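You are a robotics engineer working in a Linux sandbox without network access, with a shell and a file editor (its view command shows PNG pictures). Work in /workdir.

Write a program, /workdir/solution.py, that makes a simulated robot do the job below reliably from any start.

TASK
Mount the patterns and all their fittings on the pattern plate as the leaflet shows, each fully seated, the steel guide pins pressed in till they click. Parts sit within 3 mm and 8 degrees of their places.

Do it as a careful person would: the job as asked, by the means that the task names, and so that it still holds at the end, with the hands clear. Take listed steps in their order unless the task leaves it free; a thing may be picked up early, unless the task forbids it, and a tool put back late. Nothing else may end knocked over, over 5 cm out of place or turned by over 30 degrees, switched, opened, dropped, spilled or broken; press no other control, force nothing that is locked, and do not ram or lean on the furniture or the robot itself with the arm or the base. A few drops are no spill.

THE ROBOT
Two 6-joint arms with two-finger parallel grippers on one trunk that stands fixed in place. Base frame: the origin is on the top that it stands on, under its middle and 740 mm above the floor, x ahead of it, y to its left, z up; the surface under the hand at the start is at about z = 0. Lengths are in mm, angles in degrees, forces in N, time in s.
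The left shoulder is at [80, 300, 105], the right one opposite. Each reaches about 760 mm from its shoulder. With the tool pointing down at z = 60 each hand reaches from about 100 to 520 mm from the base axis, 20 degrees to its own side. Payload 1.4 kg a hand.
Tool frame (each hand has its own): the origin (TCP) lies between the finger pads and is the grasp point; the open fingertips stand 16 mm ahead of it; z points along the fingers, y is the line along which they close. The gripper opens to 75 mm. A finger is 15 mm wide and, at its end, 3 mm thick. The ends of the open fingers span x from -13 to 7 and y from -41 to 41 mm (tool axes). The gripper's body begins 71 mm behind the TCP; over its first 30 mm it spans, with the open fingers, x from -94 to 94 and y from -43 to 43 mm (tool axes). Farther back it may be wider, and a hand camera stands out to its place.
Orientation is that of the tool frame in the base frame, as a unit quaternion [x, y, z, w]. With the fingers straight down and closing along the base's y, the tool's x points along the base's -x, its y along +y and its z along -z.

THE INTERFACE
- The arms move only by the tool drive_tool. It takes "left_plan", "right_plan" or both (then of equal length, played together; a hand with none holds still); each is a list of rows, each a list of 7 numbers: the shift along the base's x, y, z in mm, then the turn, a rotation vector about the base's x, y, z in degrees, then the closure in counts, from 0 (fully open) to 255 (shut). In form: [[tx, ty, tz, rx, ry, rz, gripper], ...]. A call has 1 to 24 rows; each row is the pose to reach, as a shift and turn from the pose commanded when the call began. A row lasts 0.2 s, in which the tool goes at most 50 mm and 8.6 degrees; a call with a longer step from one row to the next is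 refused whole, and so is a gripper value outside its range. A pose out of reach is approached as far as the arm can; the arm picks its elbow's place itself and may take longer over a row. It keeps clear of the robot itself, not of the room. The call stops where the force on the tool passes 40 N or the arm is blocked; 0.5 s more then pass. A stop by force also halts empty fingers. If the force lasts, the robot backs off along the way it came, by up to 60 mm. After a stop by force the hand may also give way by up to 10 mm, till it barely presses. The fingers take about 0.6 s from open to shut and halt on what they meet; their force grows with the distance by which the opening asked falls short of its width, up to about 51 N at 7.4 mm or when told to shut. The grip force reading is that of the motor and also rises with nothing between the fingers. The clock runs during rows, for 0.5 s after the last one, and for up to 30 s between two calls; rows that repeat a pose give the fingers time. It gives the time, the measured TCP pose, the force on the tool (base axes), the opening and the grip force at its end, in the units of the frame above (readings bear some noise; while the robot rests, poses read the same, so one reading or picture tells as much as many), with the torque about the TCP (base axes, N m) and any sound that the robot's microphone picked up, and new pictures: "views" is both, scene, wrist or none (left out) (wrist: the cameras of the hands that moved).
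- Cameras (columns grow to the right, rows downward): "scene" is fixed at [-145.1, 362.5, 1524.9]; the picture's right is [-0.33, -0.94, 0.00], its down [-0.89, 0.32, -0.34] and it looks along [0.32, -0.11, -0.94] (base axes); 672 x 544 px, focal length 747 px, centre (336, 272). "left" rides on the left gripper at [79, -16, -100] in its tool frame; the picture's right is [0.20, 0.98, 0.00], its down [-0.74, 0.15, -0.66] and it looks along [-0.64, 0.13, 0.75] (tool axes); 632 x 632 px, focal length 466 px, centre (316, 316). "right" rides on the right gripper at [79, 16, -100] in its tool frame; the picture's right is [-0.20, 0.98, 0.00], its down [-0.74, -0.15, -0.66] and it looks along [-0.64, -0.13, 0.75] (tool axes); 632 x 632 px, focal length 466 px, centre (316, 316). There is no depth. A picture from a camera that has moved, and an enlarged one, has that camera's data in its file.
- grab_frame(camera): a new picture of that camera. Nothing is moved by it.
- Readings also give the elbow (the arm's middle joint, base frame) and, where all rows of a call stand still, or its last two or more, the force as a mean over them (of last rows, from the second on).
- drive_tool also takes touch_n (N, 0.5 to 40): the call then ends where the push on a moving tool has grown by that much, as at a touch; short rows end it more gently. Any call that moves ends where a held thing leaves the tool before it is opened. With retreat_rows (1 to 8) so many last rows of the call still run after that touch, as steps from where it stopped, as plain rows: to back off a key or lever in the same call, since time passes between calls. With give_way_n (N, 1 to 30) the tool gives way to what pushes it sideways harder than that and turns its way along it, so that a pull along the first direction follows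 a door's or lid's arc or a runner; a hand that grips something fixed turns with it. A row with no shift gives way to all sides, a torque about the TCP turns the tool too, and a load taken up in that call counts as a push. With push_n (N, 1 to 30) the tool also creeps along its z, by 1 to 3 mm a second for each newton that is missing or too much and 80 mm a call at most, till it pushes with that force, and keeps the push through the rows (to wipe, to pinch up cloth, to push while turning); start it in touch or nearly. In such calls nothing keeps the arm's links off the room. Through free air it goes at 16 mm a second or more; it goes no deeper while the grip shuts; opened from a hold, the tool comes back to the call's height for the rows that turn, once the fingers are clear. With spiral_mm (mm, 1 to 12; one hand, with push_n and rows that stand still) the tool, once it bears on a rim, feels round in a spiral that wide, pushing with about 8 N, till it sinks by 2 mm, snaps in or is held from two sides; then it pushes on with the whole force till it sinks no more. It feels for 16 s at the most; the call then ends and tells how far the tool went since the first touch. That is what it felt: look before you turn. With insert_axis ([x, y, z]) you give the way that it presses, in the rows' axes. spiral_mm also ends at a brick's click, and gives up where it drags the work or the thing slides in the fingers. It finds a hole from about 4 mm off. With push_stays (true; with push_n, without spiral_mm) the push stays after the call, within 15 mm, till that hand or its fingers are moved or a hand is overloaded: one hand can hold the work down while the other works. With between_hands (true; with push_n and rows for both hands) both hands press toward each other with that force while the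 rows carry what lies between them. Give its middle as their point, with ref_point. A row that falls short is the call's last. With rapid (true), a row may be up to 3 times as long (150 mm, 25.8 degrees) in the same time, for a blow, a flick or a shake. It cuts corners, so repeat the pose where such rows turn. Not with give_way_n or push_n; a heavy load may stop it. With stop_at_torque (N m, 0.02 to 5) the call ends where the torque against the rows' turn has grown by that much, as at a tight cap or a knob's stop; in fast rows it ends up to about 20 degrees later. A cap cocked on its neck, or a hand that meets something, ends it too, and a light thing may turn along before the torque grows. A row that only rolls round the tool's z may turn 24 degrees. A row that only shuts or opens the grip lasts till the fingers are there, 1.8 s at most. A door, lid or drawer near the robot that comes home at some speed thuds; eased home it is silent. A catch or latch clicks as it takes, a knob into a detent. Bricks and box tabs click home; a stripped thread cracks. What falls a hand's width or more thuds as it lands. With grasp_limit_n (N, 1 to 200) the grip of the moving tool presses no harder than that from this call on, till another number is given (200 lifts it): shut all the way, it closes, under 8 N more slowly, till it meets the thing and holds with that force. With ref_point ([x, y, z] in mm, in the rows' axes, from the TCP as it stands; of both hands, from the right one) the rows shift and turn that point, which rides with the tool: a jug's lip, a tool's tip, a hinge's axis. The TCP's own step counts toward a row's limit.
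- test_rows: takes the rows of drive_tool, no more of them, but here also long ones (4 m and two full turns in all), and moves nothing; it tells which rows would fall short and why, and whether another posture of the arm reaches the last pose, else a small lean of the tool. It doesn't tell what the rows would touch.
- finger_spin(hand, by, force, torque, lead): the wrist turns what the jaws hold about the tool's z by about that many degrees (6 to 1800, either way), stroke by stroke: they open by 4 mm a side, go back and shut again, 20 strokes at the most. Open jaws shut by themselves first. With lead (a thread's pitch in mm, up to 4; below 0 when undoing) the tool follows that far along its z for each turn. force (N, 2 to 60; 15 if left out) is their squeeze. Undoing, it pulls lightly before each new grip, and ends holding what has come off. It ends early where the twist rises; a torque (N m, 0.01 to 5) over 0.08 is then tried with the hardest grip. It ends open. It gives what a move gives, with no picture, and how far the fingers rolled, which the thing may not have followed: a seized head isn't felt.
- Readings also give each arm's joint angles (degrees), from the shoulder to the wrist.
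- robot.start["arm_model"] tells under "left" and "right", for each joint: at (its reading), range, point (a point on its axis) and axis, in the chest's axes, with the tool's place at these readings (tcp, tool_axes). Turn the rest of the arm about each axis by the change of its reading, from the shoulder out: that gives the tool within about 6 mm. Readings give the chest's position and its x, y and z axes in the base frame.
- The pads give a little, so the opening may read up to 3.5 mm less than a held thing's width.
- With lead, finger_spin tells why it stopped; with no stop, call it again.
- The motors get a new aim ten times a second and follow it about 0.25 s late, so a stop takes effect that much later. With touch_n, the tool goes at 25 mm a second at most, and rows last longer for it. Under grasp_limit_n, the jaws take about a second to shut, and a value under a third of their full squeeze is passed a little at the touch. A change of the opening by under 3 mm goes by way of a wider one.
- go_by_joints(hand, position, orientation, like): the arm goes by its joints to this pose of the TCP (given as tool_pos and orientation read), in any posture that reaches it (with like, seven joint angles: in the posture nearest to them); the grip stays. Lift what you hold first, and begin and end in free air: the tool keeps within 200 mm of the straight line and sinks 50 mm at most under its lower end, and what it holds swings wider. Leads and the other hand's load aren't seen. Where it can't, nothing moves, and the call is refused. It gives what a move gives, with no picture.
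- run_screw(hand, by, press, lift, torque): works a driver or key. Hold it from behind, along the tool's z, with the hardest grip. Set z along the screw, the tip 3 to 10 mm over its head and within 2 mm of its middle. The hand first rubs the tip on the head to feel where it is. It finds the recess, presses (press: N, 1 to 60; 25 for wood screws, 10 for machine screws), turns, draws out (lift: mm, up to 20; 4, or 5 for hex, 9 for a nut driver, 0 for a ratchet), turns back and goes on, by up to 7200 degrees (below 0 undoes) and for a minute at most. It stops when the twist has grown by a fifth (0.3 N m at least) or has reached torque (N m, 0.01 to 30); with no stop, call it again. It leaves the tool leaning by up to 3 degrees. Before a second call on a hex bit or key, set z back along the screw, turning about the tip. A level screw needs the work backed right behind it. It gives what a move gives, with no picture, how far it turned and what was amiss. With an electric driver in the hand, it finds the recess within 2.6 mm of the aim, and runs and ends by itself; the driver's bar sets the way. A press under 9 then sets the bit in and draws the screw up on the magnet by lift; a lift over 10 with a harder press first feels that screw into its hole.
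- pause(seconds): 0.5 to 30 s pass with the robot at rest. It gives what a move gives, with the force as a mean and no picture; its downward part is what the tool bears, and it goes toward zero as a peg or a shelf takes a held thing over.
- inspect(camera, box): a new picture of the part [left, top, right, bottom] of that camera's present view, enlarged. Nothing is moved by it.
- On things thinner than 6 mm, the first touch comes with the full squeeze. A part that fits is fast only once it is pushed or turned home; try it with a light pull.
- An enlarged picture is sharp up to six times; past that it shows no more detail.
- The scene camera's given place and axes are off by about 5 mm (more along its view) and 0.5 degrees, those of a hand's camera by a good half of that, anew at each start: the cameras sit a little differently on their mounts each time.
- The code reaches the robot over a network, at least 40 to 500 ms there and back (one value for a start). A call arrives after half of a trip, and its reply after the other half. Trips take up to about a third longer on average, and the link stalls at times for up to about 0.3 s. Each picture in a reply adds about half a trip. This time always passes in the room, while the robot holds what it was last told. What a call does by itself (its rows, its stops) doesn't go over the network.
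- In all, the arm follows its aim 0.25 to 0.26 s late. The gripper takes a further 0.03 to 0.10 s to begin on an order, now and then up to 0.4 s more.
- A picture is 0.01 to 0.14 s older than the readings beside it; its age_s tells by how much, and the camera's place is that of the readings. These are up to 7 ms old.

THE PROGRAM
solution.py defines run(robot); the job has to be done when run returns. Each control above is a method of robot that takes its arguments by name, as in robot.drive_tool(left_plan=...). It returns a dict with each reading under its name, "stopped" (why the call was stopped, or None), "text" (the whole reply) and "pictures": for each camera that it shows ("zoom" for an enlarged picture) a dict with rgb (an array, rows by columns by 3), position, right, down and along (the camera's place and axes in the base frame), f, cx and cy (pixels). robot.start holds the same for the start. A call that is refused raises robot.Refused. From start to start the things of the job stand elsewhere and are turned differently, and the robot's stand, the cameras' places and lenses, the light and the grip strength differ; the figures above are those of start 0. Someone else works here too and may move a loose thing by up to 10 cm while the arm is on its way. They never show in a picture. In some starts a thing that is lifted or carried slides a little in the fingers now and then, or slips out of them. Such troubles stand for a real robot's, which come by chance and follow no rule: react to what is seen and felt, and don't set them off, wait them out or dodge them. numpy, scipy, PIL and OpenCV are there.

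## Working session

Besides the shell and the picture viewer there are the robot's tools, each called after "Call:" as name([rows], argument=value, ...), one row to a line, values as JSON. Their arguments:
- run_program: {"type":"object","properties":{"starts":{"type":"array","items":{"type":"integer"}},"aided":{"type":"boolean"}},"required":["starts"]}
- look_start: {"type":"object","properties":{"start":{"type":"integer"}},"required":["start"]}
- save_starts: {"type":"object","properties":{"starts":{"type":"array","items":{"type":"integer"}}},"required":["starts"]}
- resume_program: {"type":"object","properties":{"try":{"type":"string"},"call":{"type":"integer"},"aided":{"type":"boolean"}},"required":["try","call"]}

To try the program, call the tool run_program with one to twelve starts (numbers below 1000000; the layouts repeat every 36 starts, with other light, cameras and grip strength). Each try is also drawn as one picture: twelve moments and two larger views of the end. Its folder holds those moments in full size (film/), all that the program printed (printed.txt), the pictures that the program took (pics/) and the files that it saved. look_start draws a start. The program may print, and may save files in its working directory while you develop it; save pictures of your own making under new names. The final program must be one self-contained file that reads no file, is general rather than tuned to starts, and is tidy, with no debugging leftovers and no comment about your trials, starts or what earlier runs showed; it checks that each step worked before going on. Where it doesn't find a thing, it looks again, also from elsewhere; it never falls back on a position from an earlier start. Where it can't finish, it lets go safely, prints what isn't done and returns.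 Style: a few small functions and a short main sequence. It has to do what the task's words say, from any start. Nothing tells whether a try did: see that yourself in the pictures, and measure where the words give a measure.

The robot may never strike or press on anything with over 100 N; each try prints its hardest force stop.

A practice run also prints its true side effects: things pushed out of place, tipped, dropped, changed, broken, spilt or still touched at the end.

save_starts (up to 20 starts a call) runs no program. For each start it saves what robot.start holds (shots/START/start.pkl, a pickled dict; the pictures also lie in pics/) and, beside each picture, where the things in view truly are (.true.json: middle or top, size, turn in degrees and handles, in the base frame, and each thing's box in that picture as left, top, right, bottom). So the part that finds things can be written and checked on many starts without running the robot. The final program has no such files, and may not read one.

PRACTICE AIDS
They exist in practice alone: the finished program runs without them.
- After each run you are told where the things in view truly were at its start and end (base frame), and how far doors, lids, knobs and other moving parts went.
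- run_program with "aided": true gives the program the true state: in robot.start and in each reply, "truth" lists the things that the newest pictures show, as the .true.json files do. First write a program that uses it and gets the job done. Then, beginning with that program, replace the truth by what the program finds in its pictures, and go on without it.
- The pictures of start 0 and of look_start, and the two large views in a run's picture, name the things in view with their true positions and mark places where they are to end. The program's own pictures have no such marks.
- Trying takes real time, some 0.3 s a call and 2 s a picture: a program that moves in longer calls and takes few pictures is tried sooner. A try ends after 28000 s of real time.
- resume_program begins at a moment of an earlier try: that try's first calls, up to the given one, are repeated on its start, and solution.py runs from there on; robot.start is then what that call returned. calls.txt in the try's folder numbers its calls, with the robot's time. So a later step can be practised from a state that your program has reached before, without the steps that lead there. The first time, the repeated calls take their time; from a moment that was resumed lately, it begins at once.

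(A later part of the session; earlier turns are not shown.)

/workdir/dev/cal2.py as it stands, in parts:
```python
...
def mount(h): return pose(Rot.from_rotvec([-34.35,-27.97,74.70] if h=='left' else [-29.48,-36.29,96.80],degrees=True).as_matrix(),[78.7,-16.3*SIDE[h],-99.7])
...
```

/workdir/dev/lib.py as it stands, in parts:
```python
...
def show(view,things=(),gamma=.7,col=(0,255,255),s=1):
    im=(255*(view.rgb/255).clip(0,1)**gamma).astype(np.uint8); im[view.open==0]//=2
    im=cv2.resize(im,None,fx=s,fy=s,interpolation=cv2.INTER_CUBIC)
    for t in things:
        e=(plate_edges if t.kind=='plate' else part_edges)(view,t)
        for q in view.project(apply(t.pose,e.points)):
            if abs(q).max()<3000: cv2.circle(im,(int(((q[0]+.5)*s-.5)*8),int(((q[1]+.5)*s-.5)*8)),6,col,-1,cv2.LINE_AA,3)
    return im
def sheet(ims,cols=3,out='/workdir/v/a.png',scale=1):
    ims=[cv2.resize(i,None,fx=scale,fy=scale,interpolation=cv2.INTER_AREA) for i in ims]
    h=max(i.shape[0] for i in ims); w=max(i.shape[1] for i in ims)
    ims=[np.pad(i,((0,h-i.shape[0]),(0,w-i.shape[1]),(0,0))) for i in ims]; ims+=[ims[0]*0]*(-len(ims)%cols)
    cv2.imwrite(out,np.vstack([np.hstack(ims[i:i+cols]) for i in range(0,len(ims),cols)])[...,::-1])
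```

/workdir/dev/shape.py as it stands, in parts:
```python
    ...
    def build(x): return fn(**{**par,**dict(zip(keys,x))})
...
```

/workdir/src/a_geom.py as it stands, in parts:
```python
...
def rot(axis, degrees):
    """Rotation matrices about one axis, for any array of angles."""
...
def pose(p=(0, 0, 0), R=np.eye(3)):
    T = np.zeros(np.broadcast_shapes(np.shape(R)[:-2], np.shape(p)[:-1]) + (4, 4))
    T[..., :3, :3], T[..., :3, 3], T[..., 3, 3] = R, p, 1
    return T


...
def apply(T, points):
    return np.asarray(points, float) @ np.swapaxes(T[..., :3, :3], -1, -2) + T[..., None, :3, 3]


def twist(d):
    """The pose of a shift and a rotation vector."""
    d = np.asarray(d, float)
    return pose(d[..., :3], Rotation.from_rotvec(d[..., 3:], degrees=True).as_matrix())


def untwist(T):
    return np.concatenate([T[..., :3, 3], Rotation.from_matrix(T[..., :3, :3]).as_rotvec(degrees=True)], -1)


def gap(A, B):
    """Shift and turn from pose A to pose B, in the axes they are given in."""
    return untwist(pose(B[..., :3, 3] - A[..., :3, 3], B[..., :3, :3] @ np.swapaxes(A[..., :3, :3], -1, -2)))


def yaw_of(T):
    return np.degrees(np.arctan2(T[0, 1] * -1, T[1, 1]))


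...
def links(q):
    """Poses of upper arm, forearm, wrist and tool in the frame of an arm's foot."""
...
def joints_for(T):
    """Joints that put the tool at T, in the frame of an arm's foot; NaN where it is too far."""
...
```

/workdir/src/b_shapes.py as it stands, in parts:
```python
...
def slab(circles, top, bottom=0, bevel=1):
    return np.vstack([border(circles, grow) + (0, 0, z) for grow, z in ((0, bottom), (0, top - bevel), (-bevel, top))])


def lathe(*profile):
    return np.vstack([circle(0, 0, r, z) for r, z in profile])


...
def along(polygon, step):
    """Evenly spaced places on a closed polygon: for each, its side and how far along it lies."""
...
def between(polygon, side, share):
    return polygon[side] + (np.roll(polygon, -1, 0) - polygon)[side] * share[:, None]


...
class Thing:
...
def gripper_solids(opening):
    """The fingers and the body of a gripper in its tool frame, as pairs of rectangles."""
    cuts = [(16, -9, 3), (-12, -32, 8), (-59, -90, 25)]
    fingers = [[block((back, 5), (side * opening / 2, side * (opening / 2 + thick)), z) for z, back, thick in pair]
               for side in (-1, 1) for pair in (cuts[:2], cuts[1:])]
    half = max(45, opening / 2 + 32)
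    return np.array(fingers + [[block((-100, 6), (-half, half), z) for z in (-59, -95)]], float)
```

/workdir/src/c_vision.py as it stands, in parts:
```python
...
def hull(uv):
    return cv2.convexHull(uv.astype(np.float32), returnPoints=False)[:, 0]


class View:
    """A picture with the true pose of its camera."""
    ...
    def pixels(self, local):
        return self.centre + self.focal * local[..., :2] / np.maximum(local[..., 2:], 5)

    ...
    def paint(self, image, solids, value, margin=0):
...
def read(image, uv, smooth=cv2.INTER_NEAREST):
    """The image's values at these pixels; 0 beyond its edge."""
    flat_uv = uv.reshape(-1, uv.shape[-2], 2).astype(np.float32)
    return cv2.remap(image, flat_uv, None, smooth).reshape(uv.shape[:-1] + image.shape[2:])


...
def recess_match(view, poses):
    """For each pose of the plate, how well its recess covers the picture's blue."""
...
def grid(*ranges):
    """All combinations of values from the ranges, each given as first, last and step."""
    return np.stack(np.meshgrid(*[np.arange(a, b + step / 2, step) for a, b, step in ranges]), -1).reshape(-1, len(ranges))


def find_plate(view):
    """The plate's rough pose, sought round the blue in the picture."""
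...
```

View /workdir/v/a.png

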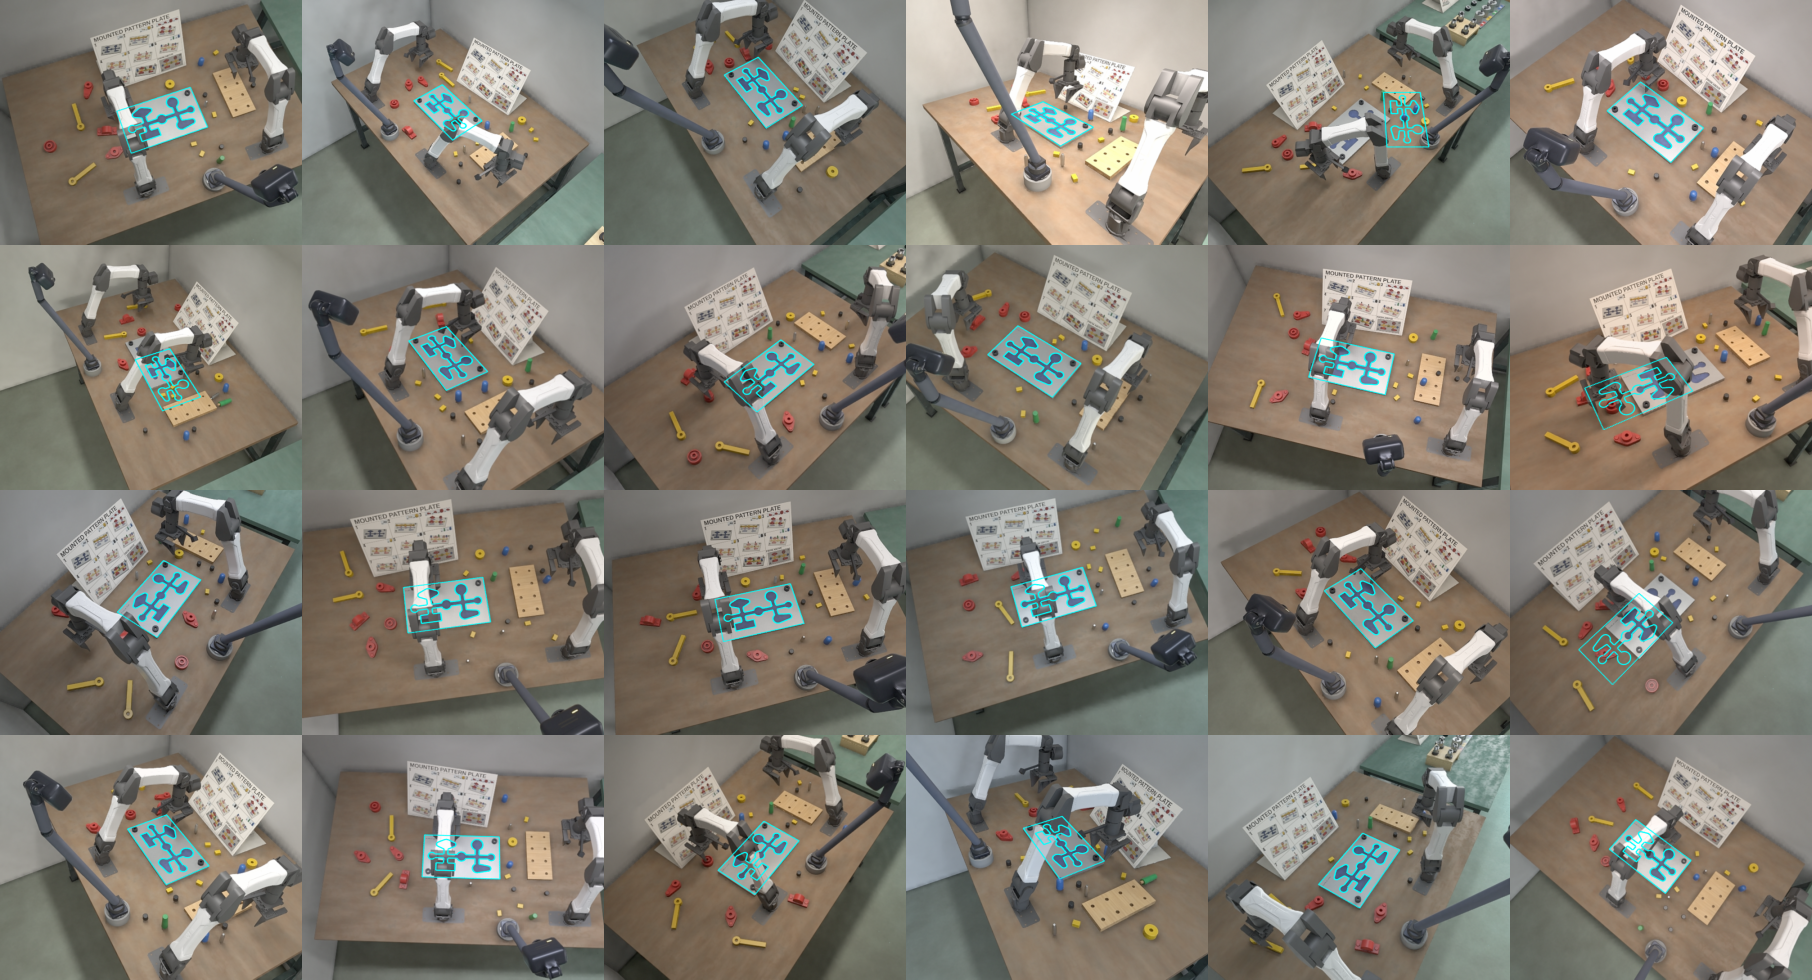

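```bash
cd /workdir && cat > src/d_arm.py <<'E'


# -------------------------------------------------------------------- arms

SLACK = np.array([0.2, 0.45, 0.6, 0.4, 0.3, 0.3])  # how far friction leaves each joint behind
TUCKED = np.array([0, -20, 85, 70, 0, 0])
WIDE_OPEN = 75
RANDOM = np.random.default_rng(0)


def camera_pose(picture):
    axes = np.array([picture["right"], picture["down"], picture["along"]]).T
    return pose(picture["position"], Rotation.from_matrix(axes).as_matrix())


def column(x, y, radius, bottom, top):
    return lathe((radius, bottom), (radius, top))[::3] + (x, y, 0)


class Arm:
    """One arm, with the errors of its foot, its joints and its camera mount as far as they are known."""

    def __init__(self, robot, name):
        self.robot, self.name = robot, name
        self.side = 1 if name == "left" else -1
        self.foot = pose((60, 300 * self.side, 0))
        self.low = np.array([-158 - 12 * self.side, -85, 5, -84, -85, -115])
        self.high = np.array([158 - 12 * self.side, 114, 171, 83.5, 85, 115])
        model = robot.start["arm_model"][name]
        tool = pose(np.add(model["tcp"], robot.start["chest position"]), np.transpose(model["tool_axes"]))
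        self.lens = robot.start["pictures"][name]
        self.mount = twist(untwist(inv(tool) @ camera_pose(self.lens)))
        self.errors = np.zeros(18)
        self.note(robot.start)
        self.aim, self.opening = self.q, WIDE_OPEN

    def note(self, reply):
        a, s = reply[self.name + "_joint angles"], self.side
        rough = links([-s * a[0], a[1], a[3], a[4], s * (90 - a[5]), -s * a[6]])[3]
        self.q = joints_for(pose(reply[self.name + "_tool_pos"] - self.foot[:3, 3], rough[:3, :3]))
        self.width = reply[self.name + "_grip_width"]
        self.reply = reply

    def frames(self, q, errors=None):
        errors = self.errors if errors is None else errors
        return [self.foot @ twist(errors[:6]) @ T for T in links(q + errors[6:12])]

    def tool(self, q=None):
        return self.frames(self.q if q is None else q)[3]

    def camera(self, q, errors=None):
        errors = self.errors if errors is None else errors
        return self.frames(q, errors)[3] @ self.mount @ twist(errors[12:])

    def joints(self, T):
        """Joint readings at which the tool is truly at T; NaN where it can't be."""
        q = joints_for(inv(self.foot @ twist(self.errors[:6])) @ T) - self.errors[6:12]
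        return np.where(((q > self.low) & (q < self.high)).all(-1, keepdims=True), q, np.nan)

    def solids(self, q):
        """Rough solids round the arm, for what it hides and what it may bump."""
        upper, fore, wrist, tool = self.frames(q)
        return [apply(upper, column(0, 0, 55, -45, 300)), apply(fore, column(-35, 0, 62, -35, 270)),
                apply(wrist, column(0, 0, 50, -30, 95)), apply(tool, column(-44, 0, 36, -200, -95)),
                apply(tool, column(88, -18 * self.side, 20, -132, -96))]

    def drive(self, path, **options):
        """Send the joints through the path, a row for each entry. Tells whether it ran to its end."""
        for first in range(0, len(path), 24):
            rows = path[first:first + 24]
            closure = np.clip(3.4 * (WIDE_OPEN - self.opening), 0, 255)
            plan = np.c_[gap(links(self.aim)[3], links(rows)[3]), np.full(len(rows), closure)]
            self.note(self.robot.drive_tool(**{self.name + "_plan": plan.tolist()}, **options))
            self.aim = self.q if self.reply["stopped"] else rows[-1]
            if self.reply["stopped"]:
                return False
        return True

    def follow(self, *legs, speed=40, **options):
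        """Run along joint paths one after the other, easing in and out of each."""
        rows, start = [], self.aim
        for leg in legs:
            leg = np.vstack([start, leg])
            dense = blend(leg, np.linspace(0, len(leg) - 1, 200))
            T = links(dense)[3]
            steps = gap(T[:-1], T[1:])
            effort = np.cumsum(np.r_[0, np.max([norm(steps[:, :3], axis=1) / speed, norm(steps[:, 3:], axis=1) / 7], 0) + 1e-6])
            ramp = np.arange(int(effort[-1] + 1.2) + (2 if effort[-1] > 1 else 0))
            pace = np.minimum(np.minimum(ramp, ramp[::-1]) + 1, 3)
            rows.append(blend(dense, np.interp(np.cumsum(pace) / pace.sum() * effort[-1], effort, np.arange(200))))
            start = leg[-1]
        return self.drive(np.vstack(rows), **options)

    def look(self, others=()):
        """A picture of the hand's camera, in which the robot itself is masked."""
        picture = self.robot.grab_frame(camera=self.name)["pictures"][self.name]
        self.q = joints_for(inv(self.foot) @ camera_pose(picture) @ inv(self.mount))
        view = View(picture, self.camera(self.q))
        view.arm, view.q = self, self.q
        view.paint(view.open, apply(self.tool(), gripper_solids(self.width).reshape(-1, 8, 3)), 0, 5)
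        view.paint(view.open, self.solids(self.q)[:1] + list(others), 0)
        return view


def blend(path, at):
    """Points of a path at fractional indices."""
    return np.stack([np.interp(at, np.arange(len(path)), values) for values in np.transpose(path)], -1)
E
cat > src/e_room.py <<'E'


# --------------------------------------------------------------- obstacles

MAP_CORNER, MAP_SIZE = np.array([-400, -1000]), (2000, 1400)
MAST = [column(0, 0, 55, 0, 50), column(0, 0, 42, 50, 130), np.vstack([column(0, 0, 26, 130, 131), column(-250, 0, 26, 480, 481)])]
FEET = [column(60, y, 48, 0, 150) for y in (300, -300)]


def surface(solid, step):
    """Points on the sides of a solid that is given as two rectangles."""
    rings = []
    for share in np.linspace(0, 1, 2 + int(norm(solid[0] - solid[1], axis=1).min() / step)):
        ring = (solid[0] + share * (solid[1] - solid[0]))[[0, 1, 3, 2]]
        rings += [ring, between(ring, *along(ring, step))]
    return np.vstack(rings)


def gripper_probes(opening):
    """Points on the fingertips, and on the rest of the gripper."""
    solids = gripper_solids(opening)
    underside = np.insert(grid((-90, 0, 15), (-40, 40, 16)), 2, -59, 1)
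    return np.vstack([surface(s, 5) for s in solids[[0, 2]]]), np.vstack([surface(s, 14) for s in solids[[1, 3, 4]]] + [underside])


class Room:
    """The heights of all that stands on the table."""

    def __init__(self, solids):
        self.solids, self.maps = sorted(solids, key=lambda s: s[:, Z].max()), {}

    def heights(self, margin):
        if margin not in self.maps:
            self.maps[margin] = heights = np.full(MAP_SIZE, min(margin, 8), np.int16)
            for solid in self.solids:
                corners = np.round((solid[hull(solid[:, :2]), :2] - MAP_CORNER) * 4).astype(np.int32)
                top = int(np.ceil(solid[:, Z].max() + margin))
                cv2.fillConvexPoly(heights, corners, top, shift=2)
                cv2.polylines(heights, [corners], True, top, int(2 * margin), shift=2)
        return self.maps[margin]

    def clear(self, points, margin):
        """Whether all points of each set keep the margin."""
        cells = (np.nan_to_num(points[..., :2]) - MAP_CORNER + 0.5).astype(int).clip(0, (MAP_SIZE[1] - 1, MAP_SIZE[0] - 1))
        return (points[..., Z] >= self.heights(margin)[cells[..., Y], cells[..., X]]).all(-1)

    def admits(self, arm, q, opening, margin, load=None):
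        """For each set of joints, whether the arm and its load (points in the tool frame) keep the margin."""
        good = ~np.isnan(q).any(-1)
        tips, rest = gripper_probes(opening)
        for points, extra in ((tips, 0), (load, 0), (rest, 2)):
            if points is not None and good.any():
                good[good] = self.clear(apply(arm.tool(q[good]), points), margin + extra)
        if good.any():
            good[good] = self.clear(np.concatenate(arm.solids(q[good])[1:], -2), margin + 2)
        return good


def routes(start, goal):
    """Joint paths from start to goal, the direct ones first and then ever higher and wider ones."""
    def raised(q, share):
        return q + share * (TUCKED - q) * (0, 1, 1, 1, 0.5, 0)

    yield [goal]
    for share in (0.1, 0.2, 0.35, 0.6, 1):
        yield [raised((start + goal) / 2, share), goal]
        yield [raised(start, share), raised(goal, share), goal]
    for _ in range(60):
        yield [raised(q, RANDOM.uniform(0.1, 1)) + RANDOM.normal(0, (8, 8, 8, 8, 20, 20)) for q in (start, goal)] + [goal]


def find_route(arm, room, start, goal, load=None):
    """Legs of a path that keeps well clear of everything once it has left its ends."""
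    for margin in (16, 8, 3):
        for route in routes(start, goal):
            corners = np.vstack([start, route])
            lengths = np.r_[0, np.cumsum(abs(np.diff(corners, axis=0)) @ (9, 8, 6, 4, 3, 1.5) + 1)]
            path = blend(corners, np.interp(np.arange(0, lengths[-1], 18), lengths, np.arange(len(corners))))
            place = arm.tool(path)[:, :3, 3]
            away = np.minimum(norm(place - place[0], axis=1), norm(place - place[-1], axis=1))
            if ((corners[1:-1] > arm.low) & (corners[1:-1] < arm.high)).all() \
                    and room.admits(arm, path[away > 30], arm.opening, margin, load).all() \
                    and room.admits(arm, path[(away > 5) & (away <= 30)], arm.opening, 2, load).all():
                return [np.array(route)]
    return None
E
cat > src/f_survey.py <<'E'


# ---------------------------------------------------- calibration and survey

ARM_DOUBT = np.array([8, 8, 4, 1, 1, 2, 0.01, 3, 3, 3, 3, 3, 2.5, 2.5, 4, 0.4, 0.4, 0.4])
UNSEEN = [slab(box(290, 0, 580, 1700), 100), slab(box(750, 0, 400, 1700), 330)]


class Failure(Exception):
    """A step did not work; it may be tried again."""


@dataclass
class Sighting:
    arm: Arm
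    q: np.ndarray
    thing: Thing
    local: np.ndarray  # the thing's pose in the camera's frame
    weight: np.ndarray


def sighting(view, thing, found):
    """What a fit in the thing's own axes tells, allowing for the arm's unsteadiness."""
    lever = untwist(inv(found.pose) @ view.camera @ twist(np.diag([0.25] * 3 + [0.05] * 3)) @ inv(view.camera) @ found.pose)
    weight = np.linalg.cholesky(inv(4 * found.spread + lever.T @ lever)).T
    return Sighting(view.arm, view.q, thing, inv(view.camera) @ found.pose, weight)


def adjust(arms, sightings):
    """Find the arms' errors and the places of the things that explain all sightings best."""
    things = list(dict.fromkeys(s.thing for s in sightings))
    which = [things.index(s.thing) for s in sightings]
    poses, weights = np.array([t.pose for t in things]), np.array([s.weight for s in sightings])
    q, measured = np.array([s.q for s in sightings]), inv([s.local for s in sightings])
    doubt = np.r_[ARM_DOUBT, ARM_DOUBT, np.tile((30, 30, 10), len(things))]

    def placed(x):
        moves = x[36:].reshape(-1, 3)
        return pose(poses[:, :3, 3] + moves * (1, 1, 0), rot(Z, moves[:, 2]) @ poses[:, :3, :3])

    def misfit(x):
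        cameras = np.zeros((len(q), 4, 4))
        for k, arm in enumerate(arms):
            own = [s.arm is arm for s in sightings]
            cameras[own] = arm.camera(q[own], x[18 * k:18 * k + 18])
        errors = untwist(measured @ inv(cameras) @ placed(x)[which])
        return np.r_[(weights @ errors[..., None]).ravel(), x / doubt]

    start = np.r_[arms[0].errors, arms[1].errors, np.zeros(3 * len(things))]
    solution = least_squares(misfit, start, x_scale=doubt, loss="soft_l1", f_scale=2.5, max_nfev=12)
    arms[0].errors, arms[1].errors = solution.x[:18], solution.x[18:36]
    for thing, T in zip(things, placed(solution.x)):
        thing.pose = T
    return solution


class Bench:
    """The robot and all that is known of what stands before it."""

    def __init__(self, robot):
        self.robot = robot
        self.arms = [Arm(robot, "left"), Arm(robot, "right")]
        self.plate, self.things, self.sightings, self.unseen = None, [], [], UNSEEN

    def other(self, arm):
        return self.arms[arm is self.arms[0]]

    def room(self, arm, without=()):
        standing = [solid for thing in self.things if thing not in without for solid in thing.solids]
        idle = self.other(arm)
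        return Room(MAST + FEET + self.unseen + standing + idle.solids(idle.q))

    def travel(self, arm, goal, room=None):
        route = find_route(arm, room or self.room(arm), arm.q, goal)
        if route is None or not arm.follow(*route):
            raise Failure("no free way for the arm")

    def park(self, arm):
        self.travel(arm, TUCKED + (95 * arm.side, 0, 0, 0, 0, 0))

    def look(self, arm):
        idle = self.other(arm)
        return arm.look(MAST + FEET + idle.solids(idle.q))


def viewpoints(arm, room, count=6000):
    """Joint settings in free air from which the hand's camera looks down."""
    q = RANDOM.uniform((-125, -35, 30, 20, -60, -112), (125, 55, 130, 82, 60, 112), (count, 6))
    cameras = arm.camera(q)
    q = q[(cameras[:, Z, Z] < -0.45) & (cameras[:, Z, 3] < 400)]
    return q[room.admits(arm, q, WIDE_OPEN, 25)]


def sees(arm, q, points, border_px=20):
    """For each joint setting and point, the distance at which the open hand's camera sees it; else infinity."""
    blank = View(arm.lens, arm.mount @ twist(arm.errors[12:]))
    mask = cv2.erode(blank.paint(blank.open, gripper_solids(WIDE_OPEN), 0), np.ones((2 * border_px, 2 * border_px)), borderValue=0)
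    cameras = arm.camera(q)
    local = apply(inv(cameras), points)
    distance = norm(local, axis=-1)
    steep = cameras[:, None, Z, 3] - points[:, Z] > 0.42 * distance
    return np.where((read(mask, blank.pixels(local)) > 0) & (local[..., Z] > 60) & steep, distance, np.inf)


def tour(start, stops):
    """The stops in an order that keeps the moves short."""
    stops = list(stops)
    while stops:
        start = stops.pop(int(np.argmin([norm((stop - start) * (2, 1, 1, 1, 1, 1)) for stop in stops])))
        yield start


def sight_plate(view, plate, swing):
    """Fit the plate in a view whose camera may be turned by up to swing degrees from where it is thought."""
    turns = grid(*[(-swing, swing, swing / 8)] * 2, (-swing, swing, swing / 3))
    poses = view.camera @ twist(np.c_[0 * turns, turns]) @ inv(view.camera) @ plate.pose
    rough = Thing("plate", poses[recess_match(view, poses).argmax()])
    found = fit(view, rough, (20, 20, 20, 4, 4, 4), 16, rough.pose)
    return sighting(view, plate, found) if found.share > 0.55 and found.count > 150 else None


def calibrate(bench, arm, count=10):
    """Look at the plate from many postures, and learn from that where the arm truly is."""
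    room, done = bench.room(arm), []
    stops = viewpoints(arm, room, 20000)
    distance = sees(arm, stops, apply(bench.plate.pose, RECESS_EDGE[::10]))
    worth = (300 / np.maximum(distance, 300)).mean(1) * np.isfinite(distance).mean(1)
    stops = stops[np.argsort(-worth)[:250]]
    chosen = [stops[0]]
    while len(chosen) < count:
        chosen.append(stops[norm((stops[:, None] - chosen) * (1.5, 1.5, 1, 1, 0.7, 0.5), axis=2).min(1).argmax()])
    for q in tour(chosen[0], chosen):
        bench.travel(arm, q, room)
        seen = sight_plate(bench.look(arm), bench.plate, 9 if len(done) < 3 else 4)
        if seen:
            done.append(seen)
            adjust(bench.arms, bench.sightings + done)
    bench.sightings += done
    return len(done)


def sweep(bench, arm, places, times):
    """Views that show each of the places several times."""
    room = bench.room(arm)
    stops = viewpoints(arm, room)
    worth = np.clip((700 - sees(arm, stops, places, 12)) / 250, 0, 1)
    wanted, chosen = np.full(len(places), float(times)), []
    while len(chosen) < 14:
        gain = np.minimum(worth, wanted) @ wanted
        if gain.max() < 0.012 * len(places):
            break
        chosen.append(stops[gain.argmax()])
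        wanted = np.maximum(wanted - worth[gain.argmax()], 0)
        worth *= np.clip(norm(arm.camera(stops)[:, :3, 3] - arm.camera(chosen[-1])[:3, 3], axis=1) / 120, 0, 1)[:, None] ** 0.3
    for q in tour(arm.q, chosen):
        bench.travel(arm, q, room)
        yield bench.look(arm)
E
cat > dev/tap.py <<'E'


class Tap:
    """dev only: logs calls and replies"""
    def __init__(s, robot):
        s.r = robot; s.start = robot.start; s.Refused = robot.Refused; s.n = 0; s.last = robot.start
        s.f = open('log.pkl', 'wb'); s.dump('start', {}, robot.start)
    def dump(s, name, kw, r):
        import pickle
        r = dict(r); r['pictures'] = {k: {**p, 'rgb': cv2.imencode('.png', p['rgb'])[1]} for k, p in (r.get('pictures') or {}).items()}
        pickle.dump((s.n, name, kw, r), s.f); s.f.flush()
    def __getattr__(s, name):
        def call(**kw):
            s.n += 1
            r = getattr(s.r, name)(**kw); s.dump(name, kw, r)
            if r.get('stopped'): print('   [stopped]', s.n, r['stopped'])
            return r
        return call
E
cat > dev/exp2.py <<'E'

def run(robot):
    import time,pickle; np.set_printoptions(precision=2,suppress=True,linewidth=200)
    robot=Tap(robot); b=Bench(robot)
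    for arm in b.arms:
        arm.follow(arm.q+(TUCKED-arm.q)*(0,.5,.5,.5,0,0)); b.park(arm)
    p=robot.grab_frame(camera='scene')['pictures']['scene']; b.plate=find_plate(View(p,camera_pose(p))); print('plate',b.plate.pose[:2,3],b.plate.score)
    for arm in b.arms:
        n=calibrate(b,arm); print(arm.name,n,arm.errors,robot.n,time.process_time())
        P=np.insert(grid((-60,720,30),(-680,790,30)),2,20,1); r=norm(P[:,:2]-arm.foot[:2,3],axis=1); P=P[(r>70)&(r<710)&(P[:,1]*arm.side>-60)]
        print(sum(1 for v in sweep(b,arm,P,2)),robot.n,time.process_time())
        b.park(arm)
    s=adjust(b.arms,b.sightings); print(b.plate.pose[:2,3],yaw_of(b.plate.pose)); print(s.fun[:6*len(b.sightings)].reshape(-1,6).std(0))
    for a in b.arms: print(a.errors)
    print(np.sqrt(np.diag(inv(s.jac.T@s.jac)))[:36].reshape(2,-1))
    pickle.dump(([a.errors for a in b.arms],b.plate.pose),open('cal.pkl','wb'))
E
cat > build.sh <<'E'
#!/bin/bash
# build.sh [dev files...]
cd /workdir; cat src/*.py "$@" > solution.py; python3 -c "import ast;ast.parse(open('solution.py').read())" && wc -l solution.py
E
chmod +x build.sh; ./build.sh dev/tap.py dev/exp2.py
cat > /tmp/t2.py <<'E'
exec(open('/workdir/dev/lib.py').read())
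class Fake:
    Refused=Exception
    def __init__(s,k): s.start=pickle.load(open(f'/workdir/shots/{k}/start.pkl','rb'))
b=Bench(Fake(0)); a=b.arms[0]; print(a.q,untwist(a.mount)); 
def drive(self,path,**o):
    T=links(np.vstack([self.aim,path]))[3]; g=gap(T[:-1],T[1:]); print(len(path),norm(g[:,:3],axis=1).round(),norm(g[:,3:],axis=1).max()); self.q=self.aim=path[-1]; return True
Arm.drive=drive
for arm in b.arms:
    arm.follow(arm.q+(TUCKED-arm.q)*(0,.5,.5,.5,0,0)); b.park(arm); print(arm.tool()[:3,3])
t0=time.time(); st=viewpoints(a,b.room(a),20000); print(len(st),time.time()-t0)
Bench.look=lambda s,a: None
arm=a
P=np.insert(grid((-60,720,30),(-680,790,30)),2,20,1); r=norm(P[:,:2]-arm.foot[:2,3],axis=1); P=P[(r>70)&(r<710)&(P[:,1]*arm.side>-60)]
print(sum(1 for v in sweep(b,arm,P,2)),time.time()-t0)
L=pickle.load(open('/workdir/runs/007_start0/log.pkl','rb')); xc=pickle.load(open('/workdir/v/cal_start0.pkl','rb')); ims=[]
for l in [l for l in L if l['tag']=='fing'][::2]:
    k=l['cam']=='right'; v=View(l['pic'],b.arms[k].mount@twist(xc[17*k+11:17*k+17])); v.paint(v.open,gripper_solids(l['read'][l['cam']+'_grip_width']),0); ims.append(show(v,gamma=.4))
sheet(ims,3,scale=.8)
import resource; print(resource.getrusage(0).ru_maxrss/1e3)
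E
python3 /tmp/t2.py
```

```text
829 solution.py
[-0.37 25.64 76.15 80.6   0.4  -0.37] [ 78.64 -17.14 -99.37 -34.41 -28.01  74.71]
6 [ 9. 17. 26. 26. 18.  9.] 5.925024485035114
17 [12. 24. 35. 35. 35. 35. 34. 34. 34. 33. 33. 32. 32. 31. 31. 20. 10.] 6.545432450398645
[ 36.89 564.19 309.97]
6 [ 9. 17. 26. 26. 17.  9.] 5.812487554789872
17 [12. 24. 36. 35. 35. 35. 34. 34. 34. 33. 33. 32. 32. 31. 31. 20. 10.] 6.540765593392915
[  36.89 -564.19  309.97]
1078 0.21914243698120117
7 [11. 23. 35. 35. 36. 24. 12.] 6.670694505695755
6 [ 9. 19. 28. 27. 17.  8.] 4.980015742148511
15 [ 7. 13. 19. 18. 17. 16. 15. 14. 14. 13. 12. 11. 10.  6.  3.] 6.363244937518692
9 [ 2.  4.  6.  7.  9. 13. 17. 14.  8.] 6.454762524548895
32 [2. 5. 7. 6. 6. 5. 5. 4. 4. 4. 3. 3. 2. 2. 2. 1. 1. 2. 2. 2. 3. 3. 4. 4. 5. 5. 5. 6. 6. 7. 5. 2.] 6.831937700390394
11 [11. 22. 33. 33. 33. 33. 33. 32. 32. 21. 10.] 6.150333417886137
9 [10. 20. 29. 28. 28. 27. 26. 17.  9.] 6.770345054181104
16 [ 3.  6.  8.  9.  9.  9. 10. 10. 10. 11. 11. 12. 12. 13.  9.  4.] 6.821128931019654
11 [3. 6. 9. 9. 9. 9. 9. 9. 9. 6. 3.] 6.179161021165732
11 [ 6. 12. 19. 20. 20. 21. 22. 23. 24. 16.  8.] 6.129013052440535
13 [ 4.  9. 14. 15. 16. 17. 18. 19. 20. 21. 22. 16.  8.] 6.678517332637543
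18 [13. 26. 39. 39. 39. 39. 39. 39. 39. 39. 39. 39. 39. 39. 39. 39. 26. 13.] 6.23258336024489
17 [ 4.  7. 11. 10.  9.  9.  8.  7.  6.  6.  5.  4.  4.  4.  4.  3.  2.] 6.599458641942772
27 [ 2.  5.  7.  6.  6.  6.  6.  6.  6.  6.  6.  6.  7.  7.  7.  8.  8.  9.  9. 10. 10. 11. 11. 11. 12.  8.  4.] 6.763577470775002
14 0.39855170249938965
193.244
```

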